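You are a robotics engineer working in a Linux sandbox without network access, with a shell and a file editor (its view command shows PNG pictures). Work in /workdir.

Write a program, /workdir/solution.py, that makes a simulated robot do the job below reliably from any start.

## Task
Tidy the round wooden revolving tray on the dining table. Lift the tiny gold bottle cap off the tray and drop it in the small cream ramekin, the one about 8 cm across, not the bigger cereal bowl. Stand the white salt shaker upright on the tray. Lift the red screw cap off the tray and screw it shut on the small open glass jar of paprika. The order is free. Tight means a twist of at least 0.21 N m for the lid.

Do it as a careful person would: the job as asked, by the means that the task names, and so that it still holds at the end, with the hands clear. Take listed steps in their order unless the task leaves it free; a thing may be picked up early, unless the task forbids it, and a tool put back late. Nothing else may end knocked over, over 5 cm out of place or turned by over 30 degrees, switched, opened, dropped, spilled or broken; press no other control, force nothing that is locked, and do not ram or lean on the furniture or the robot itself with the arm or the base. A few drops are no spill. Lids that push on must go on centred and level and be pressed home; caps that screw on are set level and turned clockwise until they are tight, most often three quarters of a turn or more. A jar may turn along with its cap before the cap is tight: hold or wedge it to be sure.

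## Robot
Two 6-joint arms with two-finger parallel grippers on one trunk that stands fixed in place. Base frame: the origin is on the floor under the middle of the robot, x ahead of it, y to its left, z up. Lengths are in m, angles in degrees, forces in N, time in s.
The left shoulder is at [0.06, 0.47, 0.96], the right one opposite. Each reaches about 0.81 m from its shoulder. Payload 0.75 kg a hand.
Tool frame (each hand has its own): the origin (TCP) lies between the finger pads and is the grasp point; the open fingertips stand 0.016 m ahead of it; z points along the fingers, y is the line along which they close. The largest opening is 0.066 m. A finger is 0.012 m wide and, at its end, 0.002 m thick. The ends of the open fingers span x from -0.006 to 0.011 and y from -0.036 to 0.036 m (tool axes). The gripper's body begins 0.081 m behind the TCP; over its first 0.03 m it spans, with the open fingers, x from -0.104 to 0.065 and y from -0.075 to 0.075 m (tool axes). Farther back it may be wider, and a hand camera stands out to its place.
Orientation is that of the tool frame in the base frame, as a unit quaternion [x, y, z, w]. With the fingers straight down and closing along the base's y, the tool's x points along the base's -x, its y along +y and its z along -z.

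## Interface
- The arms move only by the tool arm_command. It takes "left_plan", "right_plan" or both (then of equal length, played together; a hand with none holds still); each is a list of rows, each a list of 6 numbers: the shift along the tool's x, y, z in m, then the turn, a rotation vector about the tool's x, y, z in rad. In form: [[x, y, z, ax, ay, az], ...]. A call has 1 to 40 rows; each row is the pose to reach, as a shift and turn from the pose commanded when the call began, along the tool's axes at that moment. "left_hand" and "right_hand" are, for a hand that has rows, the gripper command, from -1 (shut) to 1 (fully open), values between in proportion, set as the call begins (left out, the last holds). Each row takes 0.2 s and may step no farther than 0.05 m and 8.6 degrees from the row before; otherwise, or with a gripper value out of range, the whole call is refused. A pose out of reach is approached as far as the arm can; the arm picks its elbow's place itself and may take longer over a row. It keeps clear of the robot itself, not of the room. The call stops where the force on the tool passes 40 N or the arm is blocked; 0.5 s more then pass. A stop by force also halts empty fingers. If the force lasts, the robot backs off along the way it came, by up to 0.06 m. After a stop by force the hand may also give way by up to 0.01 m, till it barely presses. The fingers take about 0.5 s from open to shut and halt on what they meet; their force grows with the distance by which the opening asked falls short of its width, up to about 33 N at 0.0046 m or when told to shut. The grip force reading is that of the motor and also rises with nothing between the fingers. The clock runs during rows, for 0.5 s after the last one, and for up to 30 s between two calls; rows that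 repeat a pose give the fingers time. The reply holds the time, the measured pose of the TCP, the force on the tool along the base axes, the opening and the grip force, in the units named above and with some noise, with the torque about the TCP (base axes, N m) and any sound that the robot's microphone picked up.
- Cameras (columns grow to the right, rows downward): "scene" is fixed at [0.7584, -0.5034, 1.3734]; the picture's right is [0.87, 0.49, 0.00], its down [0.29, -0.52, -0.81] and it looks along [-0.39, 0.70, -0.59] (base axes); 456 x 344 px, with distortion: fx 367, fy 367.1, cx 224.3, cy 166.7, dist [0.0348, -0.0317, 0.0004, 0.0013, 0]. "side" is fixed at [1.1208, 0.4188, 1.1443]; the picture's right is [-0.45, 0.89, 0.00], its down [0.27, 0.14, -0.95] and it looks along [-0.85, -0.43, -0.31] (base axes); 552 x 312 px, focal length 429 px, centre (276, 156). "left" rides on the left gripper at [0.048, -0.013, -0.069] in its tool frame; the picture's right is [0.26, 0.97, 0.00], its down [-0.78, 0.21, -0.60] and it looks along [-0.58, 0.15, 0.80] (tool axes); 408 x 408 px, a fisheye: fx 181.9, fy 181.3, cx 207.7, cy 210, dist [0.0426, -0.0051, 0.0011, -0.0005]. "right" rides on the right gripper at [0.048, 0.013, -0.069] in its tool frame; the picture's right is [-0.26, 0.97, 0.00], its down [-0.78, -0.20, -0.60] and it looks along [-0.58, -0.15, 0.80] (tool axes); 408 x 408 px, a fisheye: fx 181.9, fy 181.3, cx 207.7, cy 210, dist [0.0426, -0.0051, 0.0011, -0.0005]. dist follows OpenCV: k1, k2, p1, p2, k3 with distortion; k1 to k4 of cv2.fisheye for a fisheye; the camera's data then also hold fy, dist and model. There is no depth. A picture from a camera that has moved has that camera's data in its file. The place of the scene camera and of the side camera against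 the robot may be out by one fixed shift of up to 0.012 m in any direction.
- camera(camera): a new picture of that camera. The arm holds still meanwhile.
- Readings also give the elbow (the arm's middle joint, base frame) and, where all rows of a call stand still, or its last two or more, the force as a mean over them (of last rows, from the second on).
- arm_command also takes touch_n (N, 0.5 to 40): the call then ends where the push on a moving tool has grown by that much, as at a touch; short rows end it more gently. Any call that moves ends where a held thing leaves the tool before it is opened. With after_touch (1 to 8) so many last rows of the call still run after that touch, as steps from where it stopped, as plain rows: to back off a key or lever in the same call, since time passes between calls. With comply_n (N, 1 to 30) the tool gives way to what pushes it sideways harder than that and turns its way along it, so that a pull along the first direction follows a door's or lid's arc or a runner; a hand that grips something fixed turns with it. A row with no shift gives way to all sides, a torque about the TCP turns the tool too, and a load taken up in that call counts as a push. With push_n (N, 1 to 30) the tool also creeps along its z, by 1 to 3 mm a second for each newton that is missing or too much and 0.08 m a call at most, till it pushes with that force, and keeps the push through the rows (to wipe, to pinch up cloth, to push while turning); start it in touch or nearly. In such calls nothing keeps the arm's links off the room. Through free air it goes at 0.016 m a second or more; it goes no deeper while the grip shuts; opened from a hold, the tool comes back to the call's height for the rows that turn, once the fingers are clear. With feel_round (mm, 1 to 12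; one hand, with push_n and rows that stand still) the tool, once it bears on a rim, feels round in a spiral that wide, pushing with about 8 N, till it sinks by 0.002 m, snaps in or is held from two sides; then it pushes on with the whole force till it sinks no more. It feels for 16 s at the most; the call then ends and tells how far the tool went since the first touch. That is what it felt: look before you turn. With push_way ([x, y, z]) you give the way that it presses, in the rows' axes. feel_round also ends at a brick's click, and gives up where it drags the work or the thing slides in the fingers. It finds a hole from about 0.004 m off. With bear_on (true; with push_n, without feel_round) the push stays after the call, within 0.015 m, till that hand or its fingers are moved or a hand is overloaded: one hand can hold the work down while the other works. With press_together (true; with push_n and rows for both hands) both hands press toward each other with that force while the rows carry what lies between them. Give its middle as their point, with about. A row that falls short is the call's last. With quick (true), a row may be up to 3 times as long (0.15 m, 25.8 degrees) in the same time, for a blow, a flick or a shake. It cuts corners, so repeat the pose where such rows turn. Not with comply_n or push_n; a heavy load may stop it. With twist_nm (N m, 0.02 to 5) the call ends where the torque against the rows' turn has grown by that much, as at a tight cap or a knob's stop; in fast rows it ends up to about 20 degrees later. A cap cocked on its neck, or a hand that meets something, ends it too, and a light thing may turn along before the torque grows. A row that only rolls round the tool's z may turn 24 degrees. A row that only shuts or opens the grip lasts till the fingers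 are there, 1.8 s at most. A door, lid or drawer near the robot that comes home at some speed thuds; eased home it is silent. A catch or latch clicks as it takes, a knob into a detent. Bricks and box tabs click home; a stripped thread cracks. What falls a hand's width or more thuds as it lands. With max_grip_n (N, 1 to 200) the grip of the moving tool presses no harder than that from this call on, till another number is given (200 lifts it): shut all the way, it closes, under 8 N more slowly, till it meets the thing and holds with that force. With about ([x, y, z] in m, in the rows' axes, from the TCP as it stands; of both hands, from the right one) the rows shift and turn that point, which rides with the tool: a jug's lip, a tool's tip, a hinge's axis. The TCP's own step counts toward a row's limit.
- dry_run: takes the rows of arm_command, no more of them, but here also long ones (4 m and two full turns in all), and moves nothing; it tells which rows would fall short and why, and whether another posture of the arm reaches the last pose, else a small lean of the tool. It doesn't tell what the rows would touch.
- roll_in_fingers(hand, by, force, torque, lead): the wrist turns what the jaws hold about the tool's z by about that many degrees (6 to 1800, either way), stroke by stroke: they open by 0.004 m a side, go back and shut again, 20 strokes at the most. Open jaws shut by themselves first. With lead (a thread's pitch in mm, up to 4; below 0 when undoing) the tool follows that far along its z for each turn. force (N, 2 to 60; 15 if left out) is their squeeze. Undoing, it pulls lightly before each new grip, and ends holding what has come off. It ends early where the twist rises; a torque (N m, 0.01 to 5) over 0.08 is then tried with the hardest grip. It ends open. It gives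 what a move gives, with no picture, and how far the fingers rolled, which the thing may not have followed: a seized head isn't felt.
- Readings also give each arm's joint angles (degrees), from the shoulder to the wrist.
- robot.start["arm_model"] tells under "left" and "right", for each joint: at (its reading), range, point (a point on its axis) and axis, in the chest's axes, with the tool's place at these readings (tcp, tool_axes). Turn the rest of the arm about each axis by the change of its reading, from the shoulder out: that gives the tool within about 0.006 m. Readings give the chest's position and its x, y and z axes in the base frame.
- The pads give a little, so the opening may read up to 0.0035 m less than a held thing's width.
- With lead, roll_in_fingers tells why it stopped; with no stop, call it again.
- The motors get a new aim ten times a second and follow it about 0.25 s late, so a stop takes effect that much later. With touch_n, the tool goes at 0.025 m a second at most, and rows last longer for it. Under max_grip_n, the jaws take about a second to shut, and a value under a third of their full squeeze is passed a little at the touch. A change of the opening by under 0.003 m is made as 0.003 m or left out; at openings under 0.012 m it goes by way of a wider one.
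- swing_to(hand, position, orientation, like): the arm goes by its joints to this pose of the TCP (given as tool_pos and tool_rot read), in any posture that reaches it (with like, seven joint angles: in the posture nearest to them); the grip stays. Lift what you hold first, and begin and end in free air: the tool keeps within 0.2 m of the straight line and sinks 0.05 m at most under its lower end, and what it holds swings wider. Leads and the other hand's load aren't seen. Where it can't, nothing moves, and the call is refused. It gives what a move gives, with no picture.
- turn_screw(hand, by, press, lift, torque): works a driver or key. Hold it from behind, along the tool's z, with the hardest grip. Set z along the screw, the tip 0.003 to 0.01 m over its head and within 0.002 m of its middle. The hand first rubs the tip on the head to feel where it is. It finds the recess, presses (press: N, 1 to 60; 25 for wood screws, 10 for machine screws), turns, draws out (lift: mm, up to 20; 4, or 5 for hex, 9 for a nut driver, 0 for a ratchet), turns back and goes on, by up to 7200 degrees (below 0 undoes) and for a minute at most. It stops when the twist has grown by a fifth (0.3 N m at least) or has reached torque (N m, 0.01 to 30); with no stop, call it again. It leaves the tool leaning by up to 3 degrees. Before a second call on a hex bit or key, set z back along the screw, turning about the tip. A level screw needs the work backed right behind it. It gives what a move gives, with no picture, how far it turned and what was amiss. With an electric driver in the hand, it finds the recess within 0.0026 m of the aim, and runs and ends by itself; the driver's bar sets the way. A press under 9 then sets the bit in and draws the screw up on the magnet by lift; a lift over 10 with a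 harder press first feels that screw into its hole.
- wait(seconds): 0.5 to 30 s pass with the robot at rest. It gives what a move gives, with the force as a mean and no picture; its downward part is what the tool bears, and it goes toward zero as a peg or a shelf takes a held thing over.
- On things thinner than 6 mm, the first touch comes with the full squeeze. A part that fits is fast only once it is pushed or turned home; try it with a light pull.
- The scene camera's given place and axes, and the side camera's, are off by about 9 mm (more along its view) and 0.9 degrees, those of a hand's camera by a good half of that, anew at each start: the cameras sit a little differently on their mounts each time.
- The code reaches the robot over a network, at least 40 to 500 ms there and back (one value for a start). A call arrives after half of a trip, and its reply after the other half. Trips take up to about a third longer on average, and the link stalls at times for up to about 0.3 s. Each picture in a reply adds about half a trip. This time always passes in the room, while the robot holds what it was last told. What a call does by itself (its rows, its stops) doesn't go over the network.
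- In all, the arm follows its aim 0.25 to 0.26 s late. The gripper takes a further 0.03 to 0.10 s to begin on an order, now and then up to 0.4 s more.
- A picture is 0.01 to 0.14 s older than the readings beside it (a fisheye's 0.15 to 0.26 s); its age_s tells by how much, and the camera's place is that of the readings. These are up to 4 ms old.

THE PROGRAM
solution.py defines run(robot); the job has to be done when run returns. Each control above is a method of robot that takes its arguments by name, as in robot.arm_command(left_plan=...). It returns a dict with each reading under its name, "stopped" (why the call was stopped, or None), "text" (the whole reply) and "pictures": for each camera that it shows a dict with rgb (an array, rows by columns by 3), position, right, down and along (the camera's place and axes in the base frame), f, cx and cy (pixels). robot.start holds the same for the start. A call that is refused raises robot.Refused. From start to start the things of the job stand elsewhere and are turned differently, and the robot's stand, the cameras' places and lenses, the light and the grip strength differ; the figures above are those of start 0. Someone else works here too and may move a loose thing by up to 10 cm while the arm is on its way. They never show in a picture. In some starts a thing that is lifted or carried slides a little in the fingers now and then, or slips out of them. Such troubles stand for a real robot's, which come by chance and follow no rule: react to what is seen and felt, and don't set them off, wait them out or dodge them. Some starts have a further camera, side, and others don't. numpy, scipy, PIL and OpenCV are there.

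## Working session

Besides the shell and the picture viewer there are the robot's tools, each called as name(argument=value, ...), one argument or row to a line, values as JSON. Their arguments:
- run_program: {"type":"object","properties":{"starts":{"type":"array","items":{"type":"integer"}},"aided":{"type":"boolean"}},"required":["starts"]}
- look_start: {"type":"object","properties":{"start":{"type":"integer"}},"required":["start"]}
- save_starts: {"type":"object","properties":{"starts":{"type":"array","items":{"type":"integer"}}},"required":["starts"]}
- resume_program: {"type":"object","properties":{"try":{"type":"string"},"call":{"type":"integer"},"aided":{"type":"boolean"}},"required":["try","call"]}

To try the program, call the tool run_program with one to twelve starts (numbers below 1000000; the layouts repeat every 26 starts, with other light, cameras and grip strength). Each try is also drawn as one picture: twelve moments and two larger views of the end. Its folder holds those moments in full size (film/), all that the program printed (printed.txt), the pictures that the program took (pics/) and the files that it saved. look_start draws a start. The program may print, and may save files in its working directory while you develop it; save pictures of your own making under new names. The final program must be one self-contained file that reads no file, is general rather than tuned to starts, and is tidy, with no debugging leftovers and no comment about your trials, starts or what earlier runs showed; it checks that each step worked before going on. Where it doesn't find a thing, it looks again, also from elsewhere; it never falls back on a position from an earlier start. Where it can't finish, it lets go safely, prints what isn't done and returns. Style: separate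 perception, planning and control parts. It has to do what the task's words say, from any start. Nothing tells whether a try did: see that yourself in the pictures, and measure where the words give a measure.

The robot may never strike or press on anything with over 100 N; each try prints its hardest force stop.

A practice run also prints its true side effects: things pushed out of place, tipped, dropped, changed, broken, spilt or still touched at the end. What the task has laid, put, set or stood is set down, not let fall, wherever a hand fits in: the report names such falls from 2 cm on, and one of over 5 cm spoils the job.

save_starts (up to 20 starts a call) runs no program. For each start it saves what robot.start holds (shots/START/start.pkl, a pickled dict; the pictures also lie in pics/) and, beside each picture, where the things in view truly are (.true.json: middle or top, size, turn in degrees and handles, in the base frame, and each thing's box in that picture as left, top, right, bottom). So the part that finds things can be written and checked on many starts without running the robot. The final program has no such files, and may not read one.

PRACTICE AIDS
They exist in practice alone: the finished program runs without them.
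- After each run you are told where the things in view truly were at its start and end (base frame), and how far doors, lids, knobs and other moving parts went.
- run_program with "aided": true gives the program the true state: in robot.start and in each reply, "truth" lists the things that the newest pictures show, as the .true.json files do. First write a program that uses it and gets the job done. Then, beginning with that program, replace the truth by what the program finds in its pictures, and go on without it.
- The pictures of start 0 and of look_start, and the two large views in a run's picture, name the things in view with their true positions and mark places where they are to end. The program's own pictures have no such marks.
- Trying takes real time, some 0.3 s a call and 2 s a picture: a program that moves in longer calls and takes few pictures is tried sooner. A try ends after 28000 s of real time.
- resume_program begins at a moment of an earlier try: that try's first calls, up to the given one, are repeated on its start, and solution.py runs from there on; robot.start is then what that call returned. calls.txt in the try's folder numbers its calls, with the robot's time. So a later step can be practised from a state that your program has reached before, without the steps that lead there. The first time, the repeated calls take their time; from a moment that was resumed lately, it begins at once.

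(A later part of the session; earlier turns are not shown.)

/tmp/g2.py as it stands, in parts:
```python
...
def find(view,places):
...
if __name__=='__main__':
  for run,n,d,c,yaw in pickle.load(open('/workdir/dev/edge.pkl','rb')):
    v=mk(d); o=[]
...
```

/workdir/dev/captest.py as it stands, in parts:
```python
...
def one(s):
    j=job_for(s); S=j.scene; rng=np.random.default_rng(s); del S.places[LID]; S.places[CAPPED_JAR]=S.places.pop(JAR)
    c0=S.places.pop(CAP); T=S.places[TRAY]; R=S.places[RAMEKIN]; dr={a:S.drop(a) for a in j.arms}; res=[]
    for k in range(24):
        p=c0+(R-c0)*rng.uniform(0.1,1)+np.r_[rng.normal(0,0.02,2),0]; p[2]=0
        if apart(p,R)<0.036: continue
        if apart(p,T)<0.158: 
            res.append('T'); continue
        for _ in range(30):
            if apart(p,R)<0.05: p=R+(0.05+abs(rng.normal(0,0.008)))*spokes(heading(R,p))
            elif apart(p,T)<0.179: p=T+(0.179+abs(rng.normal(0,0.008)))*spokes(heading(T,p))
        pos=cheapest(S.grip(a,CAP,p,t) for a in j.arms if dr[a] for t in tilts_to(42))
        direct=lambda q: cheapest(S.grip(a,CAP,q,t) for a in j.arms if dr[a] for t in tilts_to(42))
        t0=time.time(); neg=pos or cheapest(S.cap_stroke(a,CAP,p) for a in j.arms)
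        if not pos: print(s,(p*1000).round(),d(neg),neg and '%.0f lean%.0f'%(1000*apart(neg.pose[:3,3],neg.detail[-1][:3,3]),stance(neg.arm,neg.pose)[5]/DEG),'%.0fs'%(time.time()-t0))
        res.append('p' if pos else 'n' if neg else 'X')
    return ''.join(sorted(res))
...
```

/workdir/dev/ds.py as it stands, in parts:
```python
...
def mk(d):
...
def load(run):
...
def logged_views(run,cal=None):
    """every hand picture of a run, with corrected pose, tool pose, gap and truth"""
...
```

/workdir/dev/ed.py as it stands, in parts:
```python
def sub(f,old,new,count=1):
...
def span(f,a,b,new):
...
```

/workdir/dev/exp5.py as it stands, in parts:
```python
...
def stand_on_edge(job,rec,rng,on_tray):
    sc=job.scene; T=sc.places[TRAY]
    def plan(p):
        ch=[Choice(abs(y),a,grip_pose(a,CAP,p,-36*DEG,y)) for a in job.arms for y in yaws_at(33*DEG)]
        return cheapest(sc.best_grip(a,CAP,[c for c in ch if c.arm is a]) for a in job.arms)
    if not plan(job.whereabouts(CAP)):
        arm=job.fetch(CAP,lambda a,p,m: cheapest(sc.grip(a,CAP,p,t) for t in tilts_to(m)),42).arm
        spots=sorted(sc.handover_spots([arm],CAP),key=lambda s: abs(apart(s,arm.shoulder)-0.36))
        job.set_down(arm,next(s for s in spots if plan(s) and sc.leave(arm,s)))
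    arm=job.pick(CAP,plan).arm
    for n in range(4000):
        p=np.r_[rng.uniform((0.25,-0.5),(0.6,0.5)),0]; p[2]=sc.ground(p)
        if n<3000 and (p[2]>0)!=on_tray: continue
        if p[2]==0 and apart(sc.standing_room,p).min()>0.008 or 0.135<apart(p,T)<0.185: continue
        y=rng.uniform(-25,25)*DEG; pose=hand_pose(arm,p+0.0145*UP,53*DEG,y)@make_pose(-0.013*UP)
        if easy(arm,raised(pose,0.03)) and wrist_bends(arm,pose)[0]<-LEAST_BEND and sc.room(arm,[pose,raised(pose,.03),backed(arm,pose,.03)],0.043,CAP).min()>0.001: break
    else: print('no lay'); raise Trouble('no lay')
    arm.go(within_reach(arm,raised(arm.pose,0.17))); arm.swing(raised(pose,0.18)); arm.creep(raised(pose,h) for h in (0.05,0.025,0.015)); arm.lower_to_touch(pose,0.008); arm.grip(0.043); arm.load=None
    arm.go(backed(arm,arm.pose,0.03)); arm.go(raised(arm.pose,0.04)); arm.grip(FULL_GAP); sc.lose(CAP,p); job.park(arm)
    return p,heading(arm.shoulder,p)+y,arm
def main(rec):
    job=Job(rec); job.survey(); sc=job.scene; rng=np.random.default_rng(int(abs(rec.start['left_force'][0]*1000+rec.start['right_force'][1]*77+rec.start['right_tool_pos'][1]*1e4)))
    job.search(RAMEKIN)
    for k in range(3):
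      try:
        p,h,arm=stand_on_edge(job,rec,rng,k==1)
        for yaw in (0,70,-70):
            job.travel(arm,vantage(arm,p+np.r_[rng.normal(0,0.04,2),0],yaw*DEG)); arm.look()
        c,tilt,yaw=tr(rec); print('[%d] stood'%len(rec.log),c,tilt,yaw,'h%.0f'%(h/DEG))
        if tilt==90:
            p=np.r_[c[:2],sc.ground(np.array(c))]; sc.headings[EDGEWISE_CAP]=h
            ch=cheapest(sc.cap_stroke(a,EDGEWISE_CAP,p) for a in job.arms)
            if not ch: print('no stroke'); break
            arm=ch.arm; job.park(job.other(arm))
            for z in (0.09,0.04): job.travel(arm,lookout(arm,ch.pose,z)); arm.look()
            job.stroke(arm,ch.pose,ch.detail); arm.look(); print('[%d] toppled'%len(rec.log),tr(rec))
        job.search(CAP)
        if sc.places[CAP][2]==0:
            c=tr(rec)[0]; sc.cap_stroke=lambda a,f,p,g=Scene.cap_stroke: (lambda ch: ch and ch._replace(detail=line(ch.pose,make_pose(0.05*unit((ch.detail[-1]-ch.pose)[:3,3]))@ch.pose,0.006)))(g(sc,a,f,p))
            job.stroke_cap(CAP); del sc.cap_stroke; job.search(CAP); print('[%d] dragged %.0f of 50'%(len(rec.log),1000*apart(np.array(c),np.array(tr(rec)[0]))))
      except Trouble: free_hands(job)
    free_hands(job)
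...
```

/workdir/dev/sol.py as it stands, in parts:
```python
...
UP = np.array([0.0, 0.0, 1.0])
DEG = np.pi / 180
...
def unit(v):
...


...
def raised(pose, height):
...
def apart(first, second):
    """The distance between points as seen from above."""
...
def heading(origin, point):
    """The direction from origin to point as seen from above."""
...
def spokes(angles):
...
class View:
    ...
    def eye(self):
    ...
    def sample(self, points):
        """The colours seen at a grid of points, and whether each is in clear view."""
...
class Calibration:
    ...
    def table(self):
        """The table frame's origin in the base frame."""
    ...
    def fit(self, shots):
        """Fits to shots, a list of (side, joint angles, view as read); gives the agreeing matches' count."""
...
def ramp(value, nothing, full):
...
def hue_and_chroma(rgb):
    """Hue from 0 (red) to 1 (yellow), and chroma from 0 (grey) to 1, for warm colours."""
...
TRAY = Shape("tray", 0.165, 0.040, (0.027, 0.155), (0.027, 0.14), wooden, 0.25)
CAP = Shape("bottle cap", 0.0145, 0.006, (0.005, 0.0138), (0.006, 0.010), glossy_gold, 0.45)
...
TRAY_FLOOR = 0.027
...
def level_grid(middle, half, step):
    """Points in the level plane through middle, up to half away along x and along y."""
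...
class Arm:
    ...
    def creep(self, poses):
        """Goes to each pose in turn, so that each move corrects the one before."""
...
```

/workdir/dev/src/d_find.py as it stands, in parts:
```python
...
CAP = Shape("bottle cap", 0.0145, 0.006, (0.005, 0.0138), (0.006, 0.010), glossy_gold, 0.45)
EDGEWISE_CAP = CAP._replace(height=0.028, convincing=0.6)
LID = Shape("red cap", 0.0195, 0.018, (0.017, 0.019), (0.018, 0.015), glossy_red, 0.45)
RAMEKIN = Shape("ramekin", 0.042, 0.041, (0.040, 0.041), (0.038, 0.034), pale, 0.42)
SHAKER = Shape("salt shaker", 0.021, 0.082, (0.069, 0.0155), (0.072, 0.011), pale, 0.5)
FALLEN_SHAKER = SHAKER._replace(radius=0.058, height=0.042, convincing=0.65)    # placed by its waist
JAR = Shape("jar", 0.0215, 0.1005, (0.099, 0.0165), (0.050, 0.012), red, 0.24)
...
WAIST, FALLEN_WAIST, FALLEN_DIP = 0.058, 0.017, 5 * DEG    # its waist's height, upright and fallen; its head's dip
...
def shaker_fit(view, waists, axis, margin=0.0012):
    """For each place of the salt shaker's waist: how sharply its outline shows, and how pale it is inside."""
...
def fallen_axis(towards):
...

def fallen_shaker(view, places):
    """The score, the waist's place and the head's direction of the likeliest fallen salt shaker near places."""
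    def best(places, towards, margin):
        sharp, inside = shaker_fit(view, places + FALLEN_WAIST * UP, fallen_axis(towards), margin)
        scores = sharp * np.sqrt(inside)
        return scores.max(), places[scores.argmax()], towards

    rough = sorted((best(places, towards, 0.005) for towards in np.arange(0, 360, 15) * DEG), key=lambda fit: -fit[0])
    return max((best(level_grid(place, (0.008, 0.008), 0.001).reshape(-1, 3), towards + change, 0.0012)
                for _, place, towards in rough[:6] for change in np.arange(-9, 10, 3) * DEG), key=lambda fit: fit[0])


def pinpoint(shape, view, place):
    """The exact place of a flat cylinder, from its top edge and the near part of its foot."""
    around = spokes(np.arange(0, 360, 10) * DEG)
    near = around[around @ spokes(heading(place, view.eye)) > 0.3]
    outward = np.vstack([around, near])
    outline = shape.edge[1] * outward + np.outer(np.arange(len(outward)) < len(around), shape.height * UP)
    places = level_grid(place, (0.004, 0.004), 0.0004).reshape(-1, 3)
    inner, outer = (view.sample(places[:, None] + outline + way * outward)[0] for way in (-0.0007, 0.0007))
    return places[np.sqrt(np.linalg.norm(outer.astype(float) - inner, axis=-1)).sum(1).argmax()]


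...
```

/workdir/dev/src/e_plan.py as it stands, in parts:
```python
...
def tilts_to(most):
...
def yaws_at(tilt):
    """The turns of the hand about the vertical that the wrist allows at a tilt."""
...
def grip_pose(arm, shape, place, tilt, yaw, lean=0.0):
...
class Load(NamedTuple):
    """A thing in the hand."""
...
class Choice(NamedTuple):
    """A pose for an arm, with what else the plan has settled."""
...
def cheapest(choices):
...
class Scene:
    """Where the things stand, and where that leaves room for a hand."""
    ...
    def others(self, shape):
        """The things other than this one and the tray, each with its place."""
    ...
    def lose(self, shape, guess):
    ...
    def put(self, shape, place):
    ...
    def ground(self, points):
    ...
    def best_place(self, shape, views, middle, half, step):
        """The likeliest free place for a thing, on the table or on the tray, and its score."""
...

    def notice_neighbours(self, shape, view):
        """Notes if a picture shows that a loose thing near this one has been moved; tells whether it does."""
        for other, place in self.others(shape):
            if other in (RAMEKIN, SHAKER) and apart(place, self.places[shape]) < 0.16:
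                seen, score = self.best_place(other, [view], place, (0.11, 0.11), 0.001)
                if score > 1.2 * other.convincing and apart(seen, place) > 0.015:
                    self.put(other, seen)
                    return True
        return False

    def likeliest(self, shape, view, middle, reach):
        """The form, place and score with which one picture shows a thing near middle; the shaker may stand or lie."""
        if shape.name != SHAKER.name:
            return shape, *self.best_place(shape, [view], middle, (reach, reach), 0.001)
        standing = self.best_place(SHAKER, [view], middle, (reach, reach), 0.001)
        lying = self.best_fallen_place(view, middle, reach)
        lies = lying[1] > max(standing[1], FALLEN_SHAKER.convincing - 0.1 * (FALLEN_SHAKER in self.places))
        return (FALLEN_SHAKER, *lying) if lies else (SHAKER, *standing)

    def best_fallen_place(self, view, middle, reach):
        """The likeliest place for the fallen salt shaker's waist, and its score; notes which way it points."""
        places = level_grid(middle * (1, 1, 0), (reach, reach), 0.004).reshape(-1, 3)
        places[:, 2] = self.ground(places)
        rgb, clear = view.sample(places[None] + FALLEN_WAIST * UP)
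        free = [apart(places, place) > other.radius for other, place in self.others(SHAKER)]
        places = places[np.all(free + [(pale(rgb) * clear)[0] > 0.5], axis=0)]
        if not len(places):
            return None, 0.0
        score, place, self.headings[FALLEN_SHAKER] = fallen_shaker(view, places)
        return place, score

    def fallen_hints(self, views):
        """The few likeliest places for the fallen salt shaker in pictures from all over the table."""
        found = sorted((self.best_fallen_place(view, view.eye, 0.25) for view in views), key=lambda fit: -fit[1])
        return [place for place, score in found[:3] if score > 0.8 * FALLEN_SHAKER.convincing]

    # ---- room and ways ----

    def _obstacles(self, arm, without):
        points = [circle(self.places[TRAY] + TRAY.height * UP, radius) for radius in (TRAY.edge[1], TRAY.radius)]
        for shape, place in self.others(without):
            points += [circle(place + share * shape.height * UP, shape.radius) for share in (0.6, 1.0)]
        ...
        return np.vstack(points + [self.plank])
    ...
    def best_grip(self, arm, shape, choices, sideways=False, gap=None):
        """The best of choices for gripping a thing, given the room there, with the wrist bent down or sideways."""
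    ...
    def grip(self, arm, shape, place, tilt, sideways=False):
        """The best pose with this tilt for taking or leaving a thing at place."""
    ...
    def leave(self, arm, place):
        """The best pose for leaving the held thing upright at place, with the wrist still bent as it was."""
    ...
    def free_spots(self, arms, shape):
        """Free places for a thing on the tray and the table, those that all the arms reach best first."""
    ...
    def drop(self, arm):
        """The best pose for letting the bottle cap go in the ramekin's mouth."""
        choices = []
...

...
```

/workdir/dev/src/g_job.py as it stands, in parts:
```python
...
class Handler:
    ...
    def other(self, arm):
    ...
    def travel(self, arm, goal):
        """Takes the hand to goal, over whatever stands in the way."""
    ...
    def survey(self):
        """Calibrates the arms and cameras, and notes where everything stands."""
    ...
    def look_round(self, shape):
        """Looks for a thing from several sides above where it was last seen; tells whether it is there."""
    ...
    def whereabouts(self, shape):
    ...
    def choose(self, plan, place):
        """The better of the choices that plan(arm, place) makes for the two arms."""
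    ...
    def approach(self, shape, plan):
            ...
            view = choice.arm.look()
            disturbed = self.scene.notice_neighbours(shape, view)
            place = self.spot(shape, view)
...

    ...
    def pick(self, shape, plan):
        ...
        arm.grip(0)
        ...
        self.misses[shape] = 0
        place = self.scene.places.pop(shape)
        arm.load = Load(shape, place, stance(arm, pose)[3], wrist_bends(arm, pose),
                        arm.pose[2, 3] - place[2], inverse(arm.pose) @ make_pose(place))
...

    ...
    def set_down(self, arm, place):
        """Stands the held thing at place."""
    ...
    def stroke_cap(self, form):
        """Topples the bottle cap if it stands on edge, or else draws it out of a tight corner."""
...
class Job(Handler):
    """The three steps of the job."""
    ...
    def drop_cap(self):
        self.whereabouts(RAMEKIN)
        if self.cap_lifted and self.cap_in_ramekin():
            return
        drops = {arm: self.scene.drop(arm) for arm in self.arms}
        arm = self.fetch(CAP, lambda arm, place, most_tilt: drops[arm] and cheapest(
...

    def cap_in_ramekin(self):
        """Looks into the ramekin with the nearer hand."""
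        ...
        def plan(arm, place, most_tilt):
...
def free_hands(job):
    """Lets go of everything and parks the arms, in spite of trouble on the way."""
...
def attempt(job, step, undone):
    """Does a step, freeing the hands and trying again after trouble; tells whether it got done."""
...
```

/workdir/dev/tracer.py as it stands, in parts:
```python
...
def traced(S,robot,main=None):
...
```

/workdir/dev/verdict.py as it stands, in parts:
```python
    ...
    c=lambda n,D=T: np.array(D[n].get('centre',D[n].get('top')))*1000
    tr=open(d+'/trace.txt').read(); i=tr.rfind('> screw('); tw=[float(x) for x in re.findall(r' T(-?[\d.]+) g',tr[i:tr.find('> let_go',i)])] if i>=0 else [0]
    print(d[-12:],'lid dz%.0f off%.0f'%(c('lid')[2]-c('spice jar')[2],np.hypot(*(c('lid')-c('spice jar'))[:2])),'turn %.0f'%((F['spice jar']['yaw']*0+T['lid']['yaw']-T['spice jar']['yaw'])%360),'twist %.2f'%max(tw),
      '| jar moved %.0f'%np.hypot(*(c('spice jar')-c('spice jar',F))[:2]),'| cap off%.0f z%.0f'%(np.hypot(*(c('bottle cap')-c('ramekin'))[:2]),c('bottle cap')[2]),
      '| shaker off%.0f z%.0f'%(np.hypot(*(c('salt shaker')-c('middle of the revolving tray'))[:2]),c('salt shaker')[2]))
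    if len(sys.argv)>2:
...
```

```bash
cd /workdir/dev; rm -f /tmp/*.png; cat > /tmp/g3.py <<'E'
import sys; sys.path.insert(0,'/tmp')
import g2
from ds import *
def score(view, feet, towards, margin):
    RIM=g2.RIM
    axis=spokes(towards); rim=np.outer(np.cos(RIM),np.cross(axis,UP))+np.outer(np.sin(RIM),UP)
    middles=feet[:,None]+CAP.edge[1]*UP
    outward=unit(np.cross(np.cross(axis,rim),middles-view.eye))
    outward*=np.sign((outward*rim).sum(-1,keepdims=True))
    outline=middles+CAP.edge[1]*rim+CAP.height/2*np.sign(outward@axis)[...,None]*axis
    (inner,seen),(outer,clear)=(view.sample(outline+way*margin*outward) for way in (-1,1))
    step=np.linalg.norm(outer.astype(float)-inner,axis=-1); sharp=seen*clear*step/(step+15)
    hue,chroma=hue_and_chroma(inner)
    gold=(ramp(hue,0.25,0.35)*ramp(chroma-hue_and_chroma(outer)[1],0.0,0.1)).mean(1)
    # beyond its ends the ground goes on
    ends=middles+np.array([[1],[-1]])*0.0*axis+np.array([[1],[-1]])*0.019*rim[0]
    a=view.sample(ends+0.004*axis)[0].astype(float); b=view.sample(ends-0.004*axis)[0].astype(float); c=view.sample(ends)[0].astype(float)
    stripe=(np.linalg.norm(a-c,axis=-1)+np.linalg.norm(b-c,axis=-1)).min(1)/2
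    return sharp.mean(1)*np.sqrt(gold)*(1-K*stripe/(stripe+30))
g2.score=score
def search(v,mid,truth,reach=0.12):
    g=lambda n: np.r_[truth[n].get('centre',truth[n].get('top'))[:2],0]
    tray=g('middle of the revolving tray')
    P=level_grid(mid*(1,1,0),(reach,reach),0.003).reshape(-1,3); P[:,2]=TRAY_FLOOR*(apart(P,tray)<TRAY.radius)
    ok=np.abs(apart(P,tray)-0.16)>0.012
    for n,r in (('ramekin',0.042),('salt shaker',0.021),('spice jar',0.022),('lid',0.02)):
        if n in truth: ok&=apart(P,g(n))>r+0.005
    return g2.find(v,P[ok])
E=pickle.load(open('/workdir/dev/edge.pkl','rb'))
neg=[]
for r in sorted(glob.glob('/workdir/runs/04[01]_start*')):
    tr=open(r+'/trace.txt').read(); V=[v for v in logged_views(r.split('/')[-1]) if v.gap>0.06 and v.eye[2]>0.2 and 'ramekin' in v.truth]
    V=[v for v in V[22:] if apart(np.array(v.truth['bottle cap']['centre']),np.array(v.truth['ramekin']['centre']))<0.03 and min(apart(v.eye,np.array(v.truth[n].get('centre',v.truth[n].get('top')))) for n in ('ramekin','middle of the revolving tray'))<0.12]
    neg+=[(r[-3:],v) for v in V[:3:2]]
for K in (0,1):
    print('pos',' '.join('%.2f%s'%(s,'' if apart(p,c)<0.01 else '!') for run,n,d,c,yaw in E for s,p,h in [search(mk(d),c,d['truth'])]))
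    R=sorted(((*search(v,v.tool[:3,3],v.truth),n,v) for n,v in neg),key=lambda x:-x[0]); print('neg',' '.join('%.2f'%x[0] for x in R))
    T=[]
    for s,p,h,n,v in R[:20]:
        rgb,_=v.sample(level_grid(p+0.014*UP,(0.03,0.03),0.0005)); cv2.putText(rgb,'%s %.2f'%(n,s),(0,10),0,0.35,(0,0,255)); T.append(rgb)
    cv2.imwrite('/tmp/neg%d.png'%K,np.vstack([np.hstack(T[i:i+10]) for i in range(0,len(T),10)])[...,::-1])
cv2.imwrite('/tmp/neg.png',np.vstack([cv2.imread('/tmp/neg%d.png'%k) for k in (0,1)]))
E
PYTHONPATH=/workdir/dev:$PYTHONPATH python3 /tmp/g3.py
```

```text
pos 0.79 0.78 0.51! 0.74! 0.57 0.74 0.76 0.70 0.50 0.60 0.73 0.68 0.73 0.69 0.75 0.74 0.47! 0.63 0.71
neg 0.83 0.81 0.74 0.66 0.64 0.63 0.62 0.60 0.57 0.56 0.54 0.53 0.53 0.53 0.53 0.53 0.52 0.52 0.51 0.51 0.50 0.50 0.49 0.48 0.48 0.48 0.48 0.47 0.46 0.46 0.45 0.44 0.43 0.43 0.41 0.40 0.38 0.37 0.32 0.31 0.30 0.30 0.30 0.27
pos 0.75 0.75 0.33! 0.53 0.52 0.58 0.62 0.65 0.41 0.54 0.65 0.62 0.64 0.60 0.69 0.66 0.40! 0.56 0.59
neg 0.68 0.60 0.58 0.55 0.50 0.47 0.46 0.45 0.44 0.44 0.44 0.43 0.43 0.43 0.43 0.42 0.42 0.41 0.41 0.41 0.40 0.39 0.38 0.38 0.36 0.34 0.33 0.32 0.32 0.32 0.32 0.31 0.31 0.29 0.29 0.28 0.28 0.26 0.25 0.25 0.24 0.24 0.23 0.21
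```

View /tmp/neg.png

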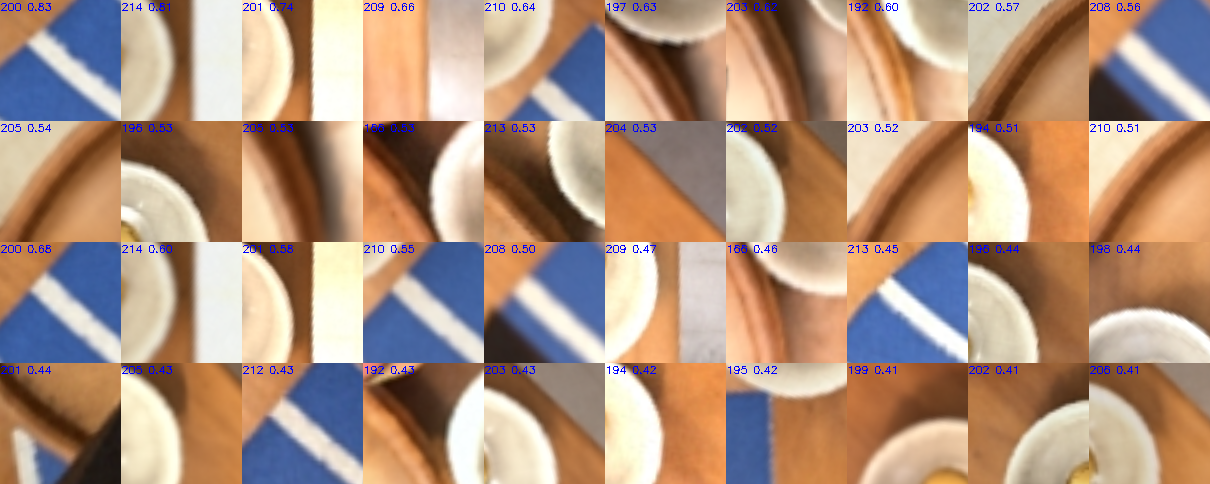

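```bash
cd /workdir/dev; rm -f /tmp/*.png; python3 - <<'E'
s=open('/tmp/g3.py').read()
i=s.index('def score'); j=s.index('g2.score=score')
s=s[:i]+'''def score(view, feet, towards, margin):
    axis=spokes(towards); rim=np.outer(np.cos(g2.RIM),np.cross(axis,UP))+np.outer(np.sin(g2.RIM),UP)
    middles=feet[:,None]+CAP.edge[1]*UP
    outward=unit(np.cross(np.cross(axis,rim),middles-view.eye))
    outward*=np.sign((outward*rim).sum(-1,keepdims=True))
    outline=middles+CAP.edge[1]*rim+CAP.height/2*np.sign(outward@axis)[...,None]*axis
    (inner,seen),(outer,clear)=(view.sample(outline+way*margin*outward) for way in (-1,1))
    step=np.linalg.norm(outer.astype(float)-inner,axis=-1); sharp=seen*clear*step/(step+15)
    hue,chroma=hue_and_chroma(inner)
    gold=(ramp(hue,0.25,0.35)*ramp(chroma-np.maximum(hue_and_chroma(outer)[1],(0.45,0.55)[K]),0.0,0.1)).mean(1)
    a,b=(view.sample(middles+r*rim[[0,12]])[0].astype(float) for r in (0.011,0.018)); e=np.linalg.norm(a-b,axis=-1).min(1)
    return sharp.mean(1)*np.sqrt(gold*e/(e+15))
'''+s[j:]
open('/tmp/g3.py','w').write(s)
E
PYTHONPATH=/workdir/dev:$PYTHONPATH python3 /tmp/g3.py
```

```text
pos 0.56 0.54 0.38! 0.65 0.51 0.70 0.70 0.61 0.38! 0.48 0.64 0.56 0.63 0.59 0.64 0.67 0.32! 0.54 0.56
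neg 0.48 0.42 0.40 0.39 0.39 0.39 0.38 0.38 0.37 0.37 0.37 0.37 0.37 0.36 0.36 0.36 0.36 0.35 0.35 0.34 0.33 0.33 0.32 0.32 0.32 0.32 0.32 0.32 0.32 0.31 0.30 0.30 0.30 0.30 0.29 0.29 0.28 0.27 0.26 0.24 0.22 0.22 0.22 0.21
pos 0.47 0.49 0.35! 0.65 0.51 0.68 0.69 0.61 0.38! 0.48 0.64 0.56 0.63 0.59 0.64 0.67 0.28! 0.54 0.56
neg 0.45 0.39 0.38 0.37 0.36 0.36 0.36 0.35 0.35 0.34 0.34 0.32 0.32 0.32 0.32 0.31 0.31 0.31 0.31 0.30 0.30 0.29 0.28 0.28 0.28 0.28 0.28 0.27 0.27 0.27 0.27 0.26 0.26 0.26 0.26 0.25 0.25 0.24 0.24 0.22 0.22 0.22 0.22 0.21
```

View /tmp/neg.png

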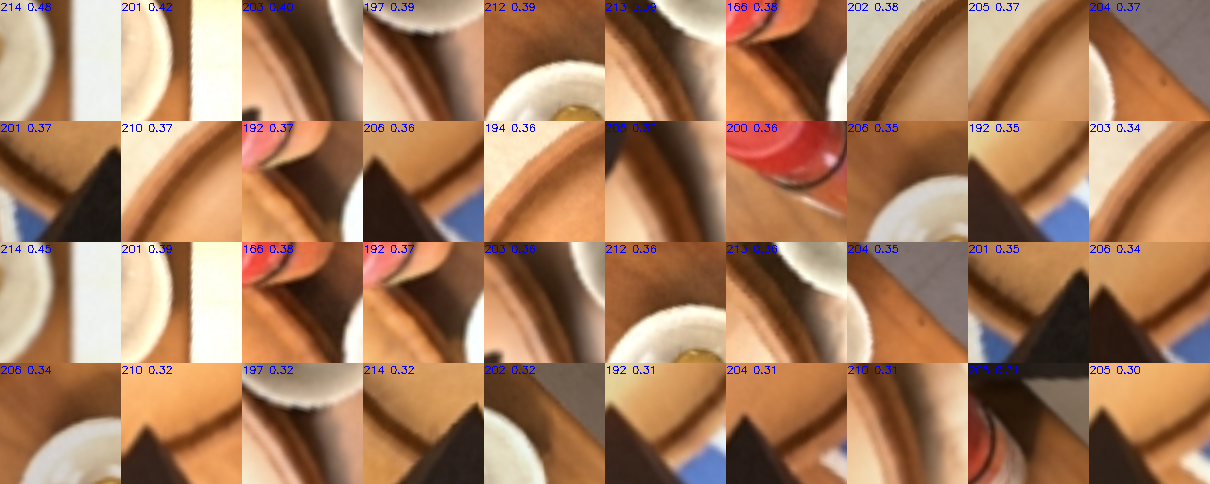

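```bash
cd /workdir/dev; cat > /tmp/e7.py <<'E'
from ed import *
sub('d_find.py','EDGEWISE_CAP = CAP._replace(height=0.028, convincing=0.6)','EDGEWISE_CAP = CAP._replace(height=0.028, convincing=0.47)')
span('d_find.py','def fallen_shaker(view','def pinpoint(','''def fallen_shaker_scores(view, places, towards, margin):
    sharp, inside = shaker_fit(view, places + FALLEN_WAIST * UP, fallen_axis(towards), margin)
    return sharp * np.sqrt(inside)


def edgewise_cap_scores(view, places, towards, margin):
    """For each place of the bottle cap on edge: how well it shows as a deep gold blob that ends on both sides."""
    def contrast(first, second):
        step = np.linalg.norm(first.astype(float) - second, axis=-1)
        return step / (step + 15)

    axis, middles = spokes(towards), places[:, None] + CAP.edge[1] * UP
    rim = spokes(np.arange(0, 360, 15) * DEG)[:, :2] @ (np.cross(axis, UP), UP)
    outward = unit(np.cross(np.cross(axis, rim), middles - view.eye))
    outward *= np.sign((outward * rim).sum(-1, keepdims=True))
    outline = middles + CAP.edge[1] * rim + CAP.height / 2 * np.sign(outward @ axis)[..., None] * axis
    (inner, seen), (outer, clear) = (view.sample(outline + way * margin * outward) for way in (-1, 1))
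    hue, chroma = hue_and_chroma(inner)
    gold = ramp(hue, 0.25, 0.35) * ramp(chroma - np.maximum(hue_and_chroma(outer)[1], 0.48), 0.0, 0.1)
    ends = contrast(*(view.sample(middles + reach * rim[::12])[0] for reach in (0.011, 0.018)))
    return (seen * clear * contrast(inner, outer)).mean(1) * np.sqrt(gold.mean(1) * ends.min(1))


# The things that may lie on their sides: how they are scored; the step and the margin of a first, rough search.
ON_SIDE = {FALLEN_SHAKER: (fallen_shaker_scores, 0.004, 0.005), EDGEWISE_CAP: (edgewise_cap_scores, 0.003, 0.0025)}


def best_on_side(form, view, places):
    """The score, the place and the axis' direction of the likeliest thing on its side near places."""
    score, step, rough_margin = ON_SIDE[form]

    def best(places, towards, margin):
        scores = score(view, places, towards, margin)
        return scores.max(), places[scores.argmax()], towards

    rough = [best(places, towards, rough_margin) for towards in np.arange(0, 360, 15) * DEG]
    return max((best(level_grid(place, (2 * step,) * 2, 0.001).reshape(-1, 3), towards + change, 0.0012)
                for _, place, towards in sorted(rough, key=lambda fit: -fit[0])[:6]
                for change in np.arange(-9, 10, 3) * DEG), key=lambda fit: fit[0])


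''')
span('e_plan.py','''    def likeliest(self''','''    # ---- room and ways''','''    def likeliest(self, shape, view, middle, reach):
        """The form, place and score with which one picture shows a thing near middle; the shaker may stand or lie."""
        if shape is EDGEWISE_CAP:
            return shape, *self.best_side_place(shape, view, middle, reach)
        if shape.name != SHAKER.name:
            return shape, *self.best_place(shape, [view], middle, (reach, reach), 0.001)
        standing = self.best_place(SHAKER, [view], middle, (reach, reach), 0.001)
        lying = self.best_side_place(FALLEN_SHAKER, view, middle, reach)
        lies = lying[1] > max(standing[1], FALLEN_SHAKER.convincing - 0.1 * (FALLEN_SHAKER in self.places))
        return (FALLEN_SHAKER, *lying) if lies else (SHAKER, *standing)

    def best_side_place(self, form, view, middle, reach):
        """The likeliest place for a thing that lies on its side, and its score; notes which way it points."""
        places = level_grid(middle * (1, 1, 0), (reach, reach), ON_SIDE[form][1]).reshape(-1, 3)
        places[:, 2] = self.ground(places)
        rgb, clear = view.sample(places[None] + FALLEN_WAIST * UP)
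        off_rim = np.abs(apart(places, self.places[TRAY]) - (TRAY.radius + TRAY.edge[1]) / 2) > 0.012
        free = [apart(places, place) > other.radius for other, place in self.others(form)]
        places = places[np.all(free + [off_rim, (form.tint(rgb) * clear)[0] > 0.5], axis=0)]
        if not len(places):
            return None, 0.0
        score, place, self.headings[form] = best_on_side(form, view, places)
        return place, score

    def fallen_hints(self, views):
        """The few likeliest places for the fallen salt shaker in pictures from all over the table."""
        found = [self.best_side_place(FALLEN_SHAKER, view, view.eye, 0.25) for view in views]
        found.sort(key=lambda fit: -fit[1])
        return [place for place, score in found[:3] if score > 0.8 * FALLEN_SHAKER.convincing]

''')
sub('g_job.py','''        if self.cap_lifted and self.cap_in_ramekin():
            return
''','''        if self.cap_lifted:
            if self.cap_in_ramekin():
                return
            if not self.look_round(CAP) and self.look_round(EDGEWISE_CAP):
                self.stroke_cap(EDGEWISE_CAP)
''')
sub('g_job.py','''        place = self.scene.places.pop(shape)
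        arm.load = Load(''','''        place = self.scene.places.pop(shape)
        arm.load = Load(''')
E
PYTHONPATH=/workdir/dev:$PYTHONPATH python3 /tmp/e7.py; sed -i "s/best_fallen_place/best_side_place/" tracer.py; sed -i 's/handover_spots/free_spots/; s/S.cap_stroke(a,CAP,p)/S.cap_stroke(CAP,a,p)/' captest.py exp5.py; ./build.sh; cat > /tmp/g4.py <<'E'
from ds import *
import time,re
def scene(truth):
    S=Scene(); g=lambda n: np.r_[truth[n].get('centre',truth[n].get('top'))[:2],0]
    S.places[TRAY]=g('middle of the revolving tray')
    for n,sh in (('ramekin',RAMEKIN),('salt shaker',SHAKER),('spice jar',JAR)):
        if n in truth: S.places[sh]=g(n)
    return S
o=[]
for run,n,d,c,yaw in pickle.load(open('/workdir/dev/edge.pkl','rb')):
    t=time.time(); p,s=scene(d['truth']).best_side_place(EDGEWISE_CAP,mk(d),c+(0.02,0.03,0),0.16); o.append('%.2f%s'%(s,'' if apart(p,c)<0.01 else '!'))
print(' '.join(o),time.time()-t)
# neighbours: false alarms in all logged approach views
n=bad=0
for r in sorted(glob.glob('/workdir/runs/04[01]_start*')):
    for v in logged_views(r.split('/')[-1])[22:]:
        if v.gap<0.06 or v.tool[2,3]>0.22 or -v.tool[2,2]<0.6: continue
        S=scene(v.truth)
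        for sh,name in ((RAMEKIN,'ramekin'),(SHAKER,'salt shaker')):
            if sh in S.places and apart(S.places[sh],v.tool[:3,3])<0.16 and not v.truth[name].get('tilt'):
                p=S.places[sh]; seen,s=S.best_place(sh,[v],p,(0.11,0.11),0.001); n+=1
                if seen is not None and apart(seen,p)>0.015 and s>0.8*sh.convincing: print(r[-3:],v.call,name,'%.2f off %.0f'%(s/sh.convincing,1000*apart(seen,p)))
print(n)
E
PYTHONPATH=/workdir/dev:$PYTHONPATH python3 /tmp/g4.py
```

```text
0.51 0.50 0.36! 0.64 0.50 0.68 0.69 0.60 0.37! 0.47 0.63 0.55 0.62 0.58 0.63 0.66 0.34! 0.52 0.55 1.1208221912384033
166 237 salt shaker 0.83 off 89
194 243 salt shaker 0.88 off 23
194 245 salt shaker 0.94 off 64
196 215 salt shaker 0.93 off 18
202 226 salt shaker 0.92 off 19
203 269 salt shaker 1.07 off 20
203 271 salt shaker 1.17 off 18
205 235 salt shaker 0.89 off 17
206 262 salt shaker 0.85 off 112
207 246 salt shaker 0.99 off 87
212 193 salt shaker 1.23 off 16
212 195 salt shaker 0.90 off 20
213 207 salt shaker 0.87 off 21
364
```

```bash
cd /workdir/dev; cat > /tmp/e8.py <<'E'
from ed import *
span('e_plan.py','''    def notice_neighbours''','''    def likeliest(self''','''    def ramekin_moved(self, view, near):
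        """Whether a picture shows that the ramekin, which stood near a place, has been moved; notes where to."""
        place = self.places.get(RAMEKIN)
        if place is None or apart(place, near) > 0.16:
            return False
        seen, score = self.best_place(RAMEKIN, [view], place, (0.11, 0.11), 0.001)
        if score < RAMEKIN.convincing or apart(seen, place) < 0.015:
            return False
        self.put(RAMEKIN, seen)
        return True

''')
sub('g_job.py','self.scene.notice_neighbours(shape, view)','self.scene.ramekin_moved(view, expected)')
E
PYTHONPATH=/workdir/dev:$PYTHONPATH python3 /tmp/e8.py; ./build.sh; python3 - <<'E'
s=open('/workdir/dev/exp5.py').read()
i=s.index('def main(rec)')
s=s[:i].replace("or 0.135<apart(p,T)<0.185: continue","or 0.135<apart(p,T)<0.185 or any(apart(p,q)<o.radius+0.025 for o,q in sc.others(CAP)): continue")+'''class Got(Exception): pass
def drop_in_corner(job,rec,rng,arm):
    sc=job.scene; T=sc.places[TRAY]; R=sc.places[RAMEKIN]
    for n in range(60):
        p=R+(0.057+0.01*rng.random())*spokes(heading(R,T)+rng.normal(0,0.8))
        if apart(p,T)<0.181 or any(apart(p,q)<o.radius+0.014 for o,q in sc.others(CAP)): continue
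        if n<40 and job.choose(lambda a,q: cheapest(sc.grip(a,CAP,q,t) for t in tilts_to(42)),p): continue
        ch=sc.leave(arm,p+0.043*UP) or cheapest(sc.grip(arm,CAP,p+0.043*UP,t) for t in tilts_to(42))
        if ch: break
    job.travel(arm,raised(ch.pose,0.02)); arm.creep([raised(ch.pose,0.008),ch.pose]); arm.grip(0.04); sc.lose(CAP,p); arm.load=None; free_hands(job)
def main(rec):
    job=Job(rec); job.survey(); sc=job.scene; rng=np.random.default_rng(int(abs(rec.start['left_force'][0]*1000+rec.start['right_force'][1]*77+rec.start['right_tool_pos'][1]*1e4)))
    fetch=job.fetch
    def grab(*a): raise Got(fetch(*a).arm)
    def recover(label,last=False):
        job.fetch=fetch if last else grab; n=len(rec.log)
        try: ok=attempt(job,job.drop_cap,'cap'); arm=None
        except Got as g: arm=g.args[0]; ok='held'
        job.fetch=fetch; job.cap_lifted=True
        first=next((t for _,_,r in rec.log[n+3:] for t in r.get('truth') or [] if t['name']=='bottle cap'),{})
        print('[%d-%d] %s'%(n,len(rec.log),label),first.get('centre'),first.get('tilt'),ok); return arm
    arm=recover('first')
    for k in range(2):
        if not arm: break
        try: drop_in_corner(job,rec,rng,arm)
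        except Trouble: free_hands(job)
        arm=recover('corner')
    if arm:
        try:
            spots=sorted(sc.free_spots([arm],CAP),key=lambda s: abs(apart(s,arm.shoulder)-0.38))
            job.set_down(arm,next(s for s in spots if sc.leave(arm,s)))
            stand_on_edge(job,rec,rng,rng.random()<0.5)
        except Trouble: free_hands(job)
        recover('edge',True)
    free_hands(job)
def run(robot): tracer.traced(S,robot,main)
'''
s=s.replace("""    def plan(p):
        ch=[Choice(abs(y),a,grip_pose(a,CAP,p,-36*DEG,y)) for a in job.arms for y in yaws_at(33*DEG)]
        return cheapest(sc.best_grip(a,CAP,[c for c in ch if c.arm is a]) for a in job.arms)
    if not plan(job.whereabouts(CAP)):""","""    def plan(a,p): return sc.best_grip(a,CAP,[Choice(abs(y),a,grip_pose(a,CAP,p,-36*DEG,y)) for y in yaws_at(33*DEG)])
    if not job.choose(plan,job.whereabouts(CAP)):""").replace("if plan(s) and","if job.choose(plan,s) and")
open('/workdir/dev/exp5.py','w').write(s)
E
cp exp5.py ../solution.py
```

```text
(no output)
```

run_program(
  starts=[212,217,211,216,222,224],
  aided=true,
)

```text
start 212: the program ran to its end; ended at 481 s after 282 calls; force stops 0; side effects: none; picture: runs/044_start212/film.png
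truly, at the start (base frame, m): bottle cap middle [0.593, 0.192, 0.78], turned -130.0 degrees; ramekin middle [0.387, 0.329, 0.77], turned -159.0 degrees; salt shaker middle [0.626, -0.173, 0.791], turned -161.0 degrees; middle of the revolving tray top [0.551, 0.085, 0.777], turned 45.0 degrees; spice jar middle [0.322, 0.145, 0.8], turned -2.0 degrees; lid middle [0.466, 0.1, 0.786], turned 45.0 degrees; revolving tray top middle [0.551, 0.085, 0.772], turned to -0.0 degrees (shut 0.0, open 360.0); blue dish cloth middle [0.656, 0.403, 0.751], its own corners [[0.878, 0.412, 0.751], [0.655, 0.617, 0.752], [0.445, 0.396, 0.751], [0.669, 0.192, 0.751]], 100% lying open
truly, at the end (base frame, m): bottle cap middle [0.389, 0.327, 0.759], turned -47.0 degrees; ramekin middle [0.387, 0.329, 0.77], turned -159.0 degrees; salt shaker middle [0.626, -0.173, 0.791], turned -161.0 degrees; middle of the revolving tray top [0.551, 0.085, 0.777], turned 43.0 degrees; spice jar middle [0.322, 0.145, 0.8], turned -2.0 degrees
truly, parts that move: revolving tray top turns from 0 (shut) to 360 (open) degrees: -0 at the start, -1.6 to -0 on the way, -1.5 at the end
[38-63] first [0.593, 0.192, 0.78] 0 held
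[76-105] corner [0.378, 0.266, 0.753] 0 held
[118-148] corner [0.38, 0.262, 0.753] 0 held
[208-280] edge [0.48, 0.174, 0.79] 90 True
calls 283 pics 55 time 481

start 217: the program ran to its end; ended at 475 s after 279 calls; force stops 0; side effects: none; picture: runs/044_start217/film.png
truly, at the start (base frame, m): bottle cap middle [0.524, 0.117, 0.78], turned -39.0 degrees; ramekin middle [0.374, 0.377, 0.77], turned 66.0 degrees; salt shaker middle [0.567, -0.119, 0.791], turned -62.0 degrees; middle of the revolving tray top [0.513, 0.123, 0.777], turned 45.0 degrees; spice jar middle [0.338, 0.249, 0.8], turned -143.0 degrees; lid middle [0.429, 0.137, 0.786], turned 45.0 degrees; revolving tray top middle [0.513, 0.123, 0.772], turned to -0.0 degrees (shut 0.0, open 360.0); blue dish cloth middle [0.621, 0.438, 0.751], its own corners [[0.843, 0.448, 0.751], [0.62, 0.652, 0.752], [0.41, 0.432, 0.751], [0.633, 0.227, 0.751]], 100% lying open
truly, at the end (base frame, m): bottle cap middle [0.377, 0.378, 0.759], turned -40.0 degrees; ramekin middle [0.374, 0.377, 0.77], turned 66.0 degrees; salt shaker middle [0.567, -0.119, 0.791], turned -62.0 degrees; middle of the revolving tray top [0.513, 0.123, 0.777], turned 47.0 degrees; spice jar middle [0.338, 0.249, 0.8], turned -143.0 degrees
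truly, parts that move: revolving tray top turns from 0 (shut) to 360 (open) degrees: -0 at the start, -0 to 2 on the way, 2 at the end
[65] T: the fingers missed the bottle cap
[38-90] first [0.524, 0.117, 0.78] 0 held
[103-132] corner [0.412, 0.326, 0.753] 0 held
[145-176] corner [0.423, 0.311, 0.753] 180 held
[231-276] edge [0.439, 0.534, 0.753] 180 True
calls 279 pics 53 time 475

start 211: the program ran to its end; ended at 426 s after 146 calls; force stops 0; side effects: none; picture: runs/044_start211/film.png
truly, at the start (base frame, m): bottle cap middle [0.362, -0.273, 0.78], turned -41.0 degrees; ramekin middle [0.542, 0.026, 0.77], turned -174.0 degrees; salt shaker middle [0.39, -0.441, 0.791], turned -32.0 degrees; middle of the revolving tray top [0.45, -0.227, 0.777], turned 0.0 degrees; spice jar middle [0.341, -0.053, 0.8], turned 166.0 degrees; lid middle [0.4, -0.157, 0.786], turned 0.0 degrees; revolving tray top middle [0.45, -0.227, 0.772], turned to -0.0 degrees (shut 0.0, open 360.0)
truly, at the end (base frame, m): bottle cap middle [0.588, -0.024, 0.754], turned -81.0 degrees; ramekin middle [0.538, 0.038, 0.77], turned -170.0 degrees; salt shaker middle [0.39, -0.441, 0.791], turned -32.0 degrees; middle of the revolving tray top [0.45, -0.227, 0.777], turned 0.0 degrees; spice jar middle [0.341, -0.053, 0.8], turned 166.0 degrees; mug middle [0.413, -0.696, 0.796], turned -160.0 degrees; revolving tray top middle [0.45, -0.227, 0.772], turned to -0.3 degrees (shut 0.0, open 360.0); lid middle [0.4, -0.157, 0.786], turned 0.0 degrees
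truly, parts that move: revolving tray top turns from 0 (shut) to 360 (open) degrees: -0 at the start, -0.4 to -0 on the way, -0.3 at the end
[38-62] first [0.362, -0.273, 0.78] 0 held
[81] T: no hand gets at the bottle cap
[90] T: no hand gets at the bottle cap
[99] T: no hand gets at the bottle cap
[108] T: no hand gets at the bottle cap
[117] T: no hand gets at the bottle cap
[126] T: no hand gets at the bottle cap
Not done: cap, because no hand gets at the bottle cap.
[75-147] corner [0.588, -0.024, 0.754] 175 False
calls 147 pics 49 time 425

start 216: the program ran to its end; ended at 427 s after 241 calls; force stops 0; side effects: none; picture: runs/044_start216/film.png
truly, at the start (base frame, m): bottle cap middle [0.606, 0.175, 0.78], turned 36.0 degrees; ramekin middle [0.442, 0.327, 0.77], turned -34.0 degrees; salt shaker middle [0.635, -0.134, 0.791], turned -159.0 degrees; middle of the revolving tray top [0.54, 0.097, 0.777], turned 45.0 degrees; spice jar middle [0.256, 0.174, 0.8], turned 153.0 degrees; lid middle [0.455, 0.111, 0.786], turned 45.0 degrees; revolving tray top middle [0.54, 0.097, 0.772], turned to -0.0 degrees (shut 0.0, open 360.0); blue dish cloth middle [0.656, 0.403, 0.751], its own corners [[0.878, 0.412, 0.751], [0.655, 0.617, 0.752], [0.445, 0.396, 0.751], [0.669, 0.192, 0.751]], 100% lying open
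truly, at the end (base frame, m): bottle cap middle [0.443, 0.328, 0.759], turned 45.0 degrees; ramekin middle [0.442, 0.327, 0.77], turned -34.0 degrees; salt shaker middle [0.635, -0.134, 0.791], turned -159.0 degrees; middle of the revolving tray top [0.54, 0.097, 0.777], turned 42.0 degrees; spice jar middle [0.256, 0.174, 0.8], turned 153.0 degrees
truly, parts that move: revolving tray top turns from 0 (shut) to 360 (open) degrees: -0 at the start, -2.5 to -0 on the way, -2.5 at the end
[38-59] first [0.606, 0.175, 0.78] 0 held
[72-103] corner [0.489, 0.283, 0.753] 0 held
[116-148] corner [0.494, 0.285, 0.753] 0 held
[193-239] edge [0.447, 0.479, 0.753] 0 True
calls 242 pics 49 time 427

start 222: the program ran to its end; ended at 432 s after 281 calls; force stops 0; side effects: none; picture: runs/044_start222/film.png
truly, at the start (base frame, m): bottle cap middle [0.569, 0.09, 0.78], turned 102.0 degrees; ramekin middle [0.354, 0.314, 0.77], turned 88.0 degrees; salt shaker middle [0.629, -0.2, 0.791], turned -28.0 degrees; middle of the revolving tray top [0.593, 0.044, 0.777], turned 45.0 degrees; spice jar middle [0.332, 0.106, 0.8], turned -146.0 degrees; lid middle [0.508, 0.058, 0.786], turned 45.0 degrees; revolving tray top middle [0.593, 0.044, 0.772], turned to -0.0 degrees (shut 0.0, open 360.0)
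truly, at the end (base frame, m): bottle cap middle [0.354, 0.313, 0.759], turned 175.0 degrees; ramekin middle [0.354, 0.314, 0.77], turned 88.0 degrees; salt shaker middle [0.629, -0.2, 0.791], turned -28.0 degrees; middle of the revolving tray top [0.593, 0.044, 0.777], turned 45.0 degrees; spice jar middle [0.332, 0.106, 0.8], turned -146.0 degrees
truly, parts that move: revolving tray top turns from 0 (shut) to 360 (open) degrees: -0 at the start, -0.3 to -0 on the way, -0.3 at the end
[38-61] first [0.569, 0.09, 0.78] 0 held
[74-104] corner [0.349, 0.251, 0.753] 0 held
[117-147] corner [0.379, 0.258, 0.753] 0 held
[206-279] edge [0.434, 0.147, 0.763] 90 True
calls 282 pics 55 time 432

start 224: the program ran to its end; ended at 1013 s after 479 calls; force stops 0; side effects: none; picture: runs/044_start224/film.png
truly, at the start (base frame, m): bottle cap middle [0.512, -0.139, 0.78], turned -155.0 degrees; ramekin middle [0.399, 0.044, 0.77], turned 180.0 degrees; salt shaker middle [0.325, -0.449, 0.791], turned -136.0 degrees; middle of the revolving tray top [0.45, -0.209, 0.777], turned 0.0 degrees; spice jar middle [0.31, -0.006, 0.8], turned 139.0 degrees; lid middle [0.4, -0.139, 0.786], turned 0.0 degrees; revolving tray top middle [0.45, -0.209, 0.772], turned to -0.0 degrees (shut 0.0, open 360.0); mug middle [0.413, -0.696, 0.796], turned -160.0 degrees; sugar tin lid middle [0.7, -0.499, 0.831], turned 0.0 degrees; sugar tin middle [0.7, -0.499, 0.787], turned 0.0 degrees
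truly, at the end (base frame, m): bottle cap middle [0.369, 0.017, 0.753], turned 16.0 degrees; ramekin middle [0.399, 0.044, 0.77], turned 180.0 degrees; salt shaker middle [0.325, -0.449, 0.791], turned -136.0 degrees; middle of the revolving tray top [0.45, -0.209, 0.777], turned -1.0 degrees; spice jar middle [0.31, -0.006, 0.8], turned 139.0 degrees; mug middle [0.413, -0.696, 0.796], turned -160.0 degrees; revolving tray top middle [0.45, -0.209, 0.772], turned to -0.8 degrees (shut 0.0, open 360.0)
truly, parts that move: revolving tray top turns from 0 (shut) to 360 (open) degrees: -0 at the start, -0.9 to -0 on the way, -0.8 at the end
[38-64] first [0.512, -0.139, 0.78] 0 held
[109] T: the fingers missed the bottle cap
[225] T: the bottle cap is not found twice in one place
[283] T: the bottle cap is not found twice in one place
[293] T: no hand gets at the bottle cap
[351] T: the bottle cap is not found twice in one place
[361] T: no hand gets at the bottle cap
Not done: cap, because the bottle cap is not found twice in one place.
[77-480] corner [0.4, -0.021, 0.753] 0 False
calls 480 pics 178 time 1013
```

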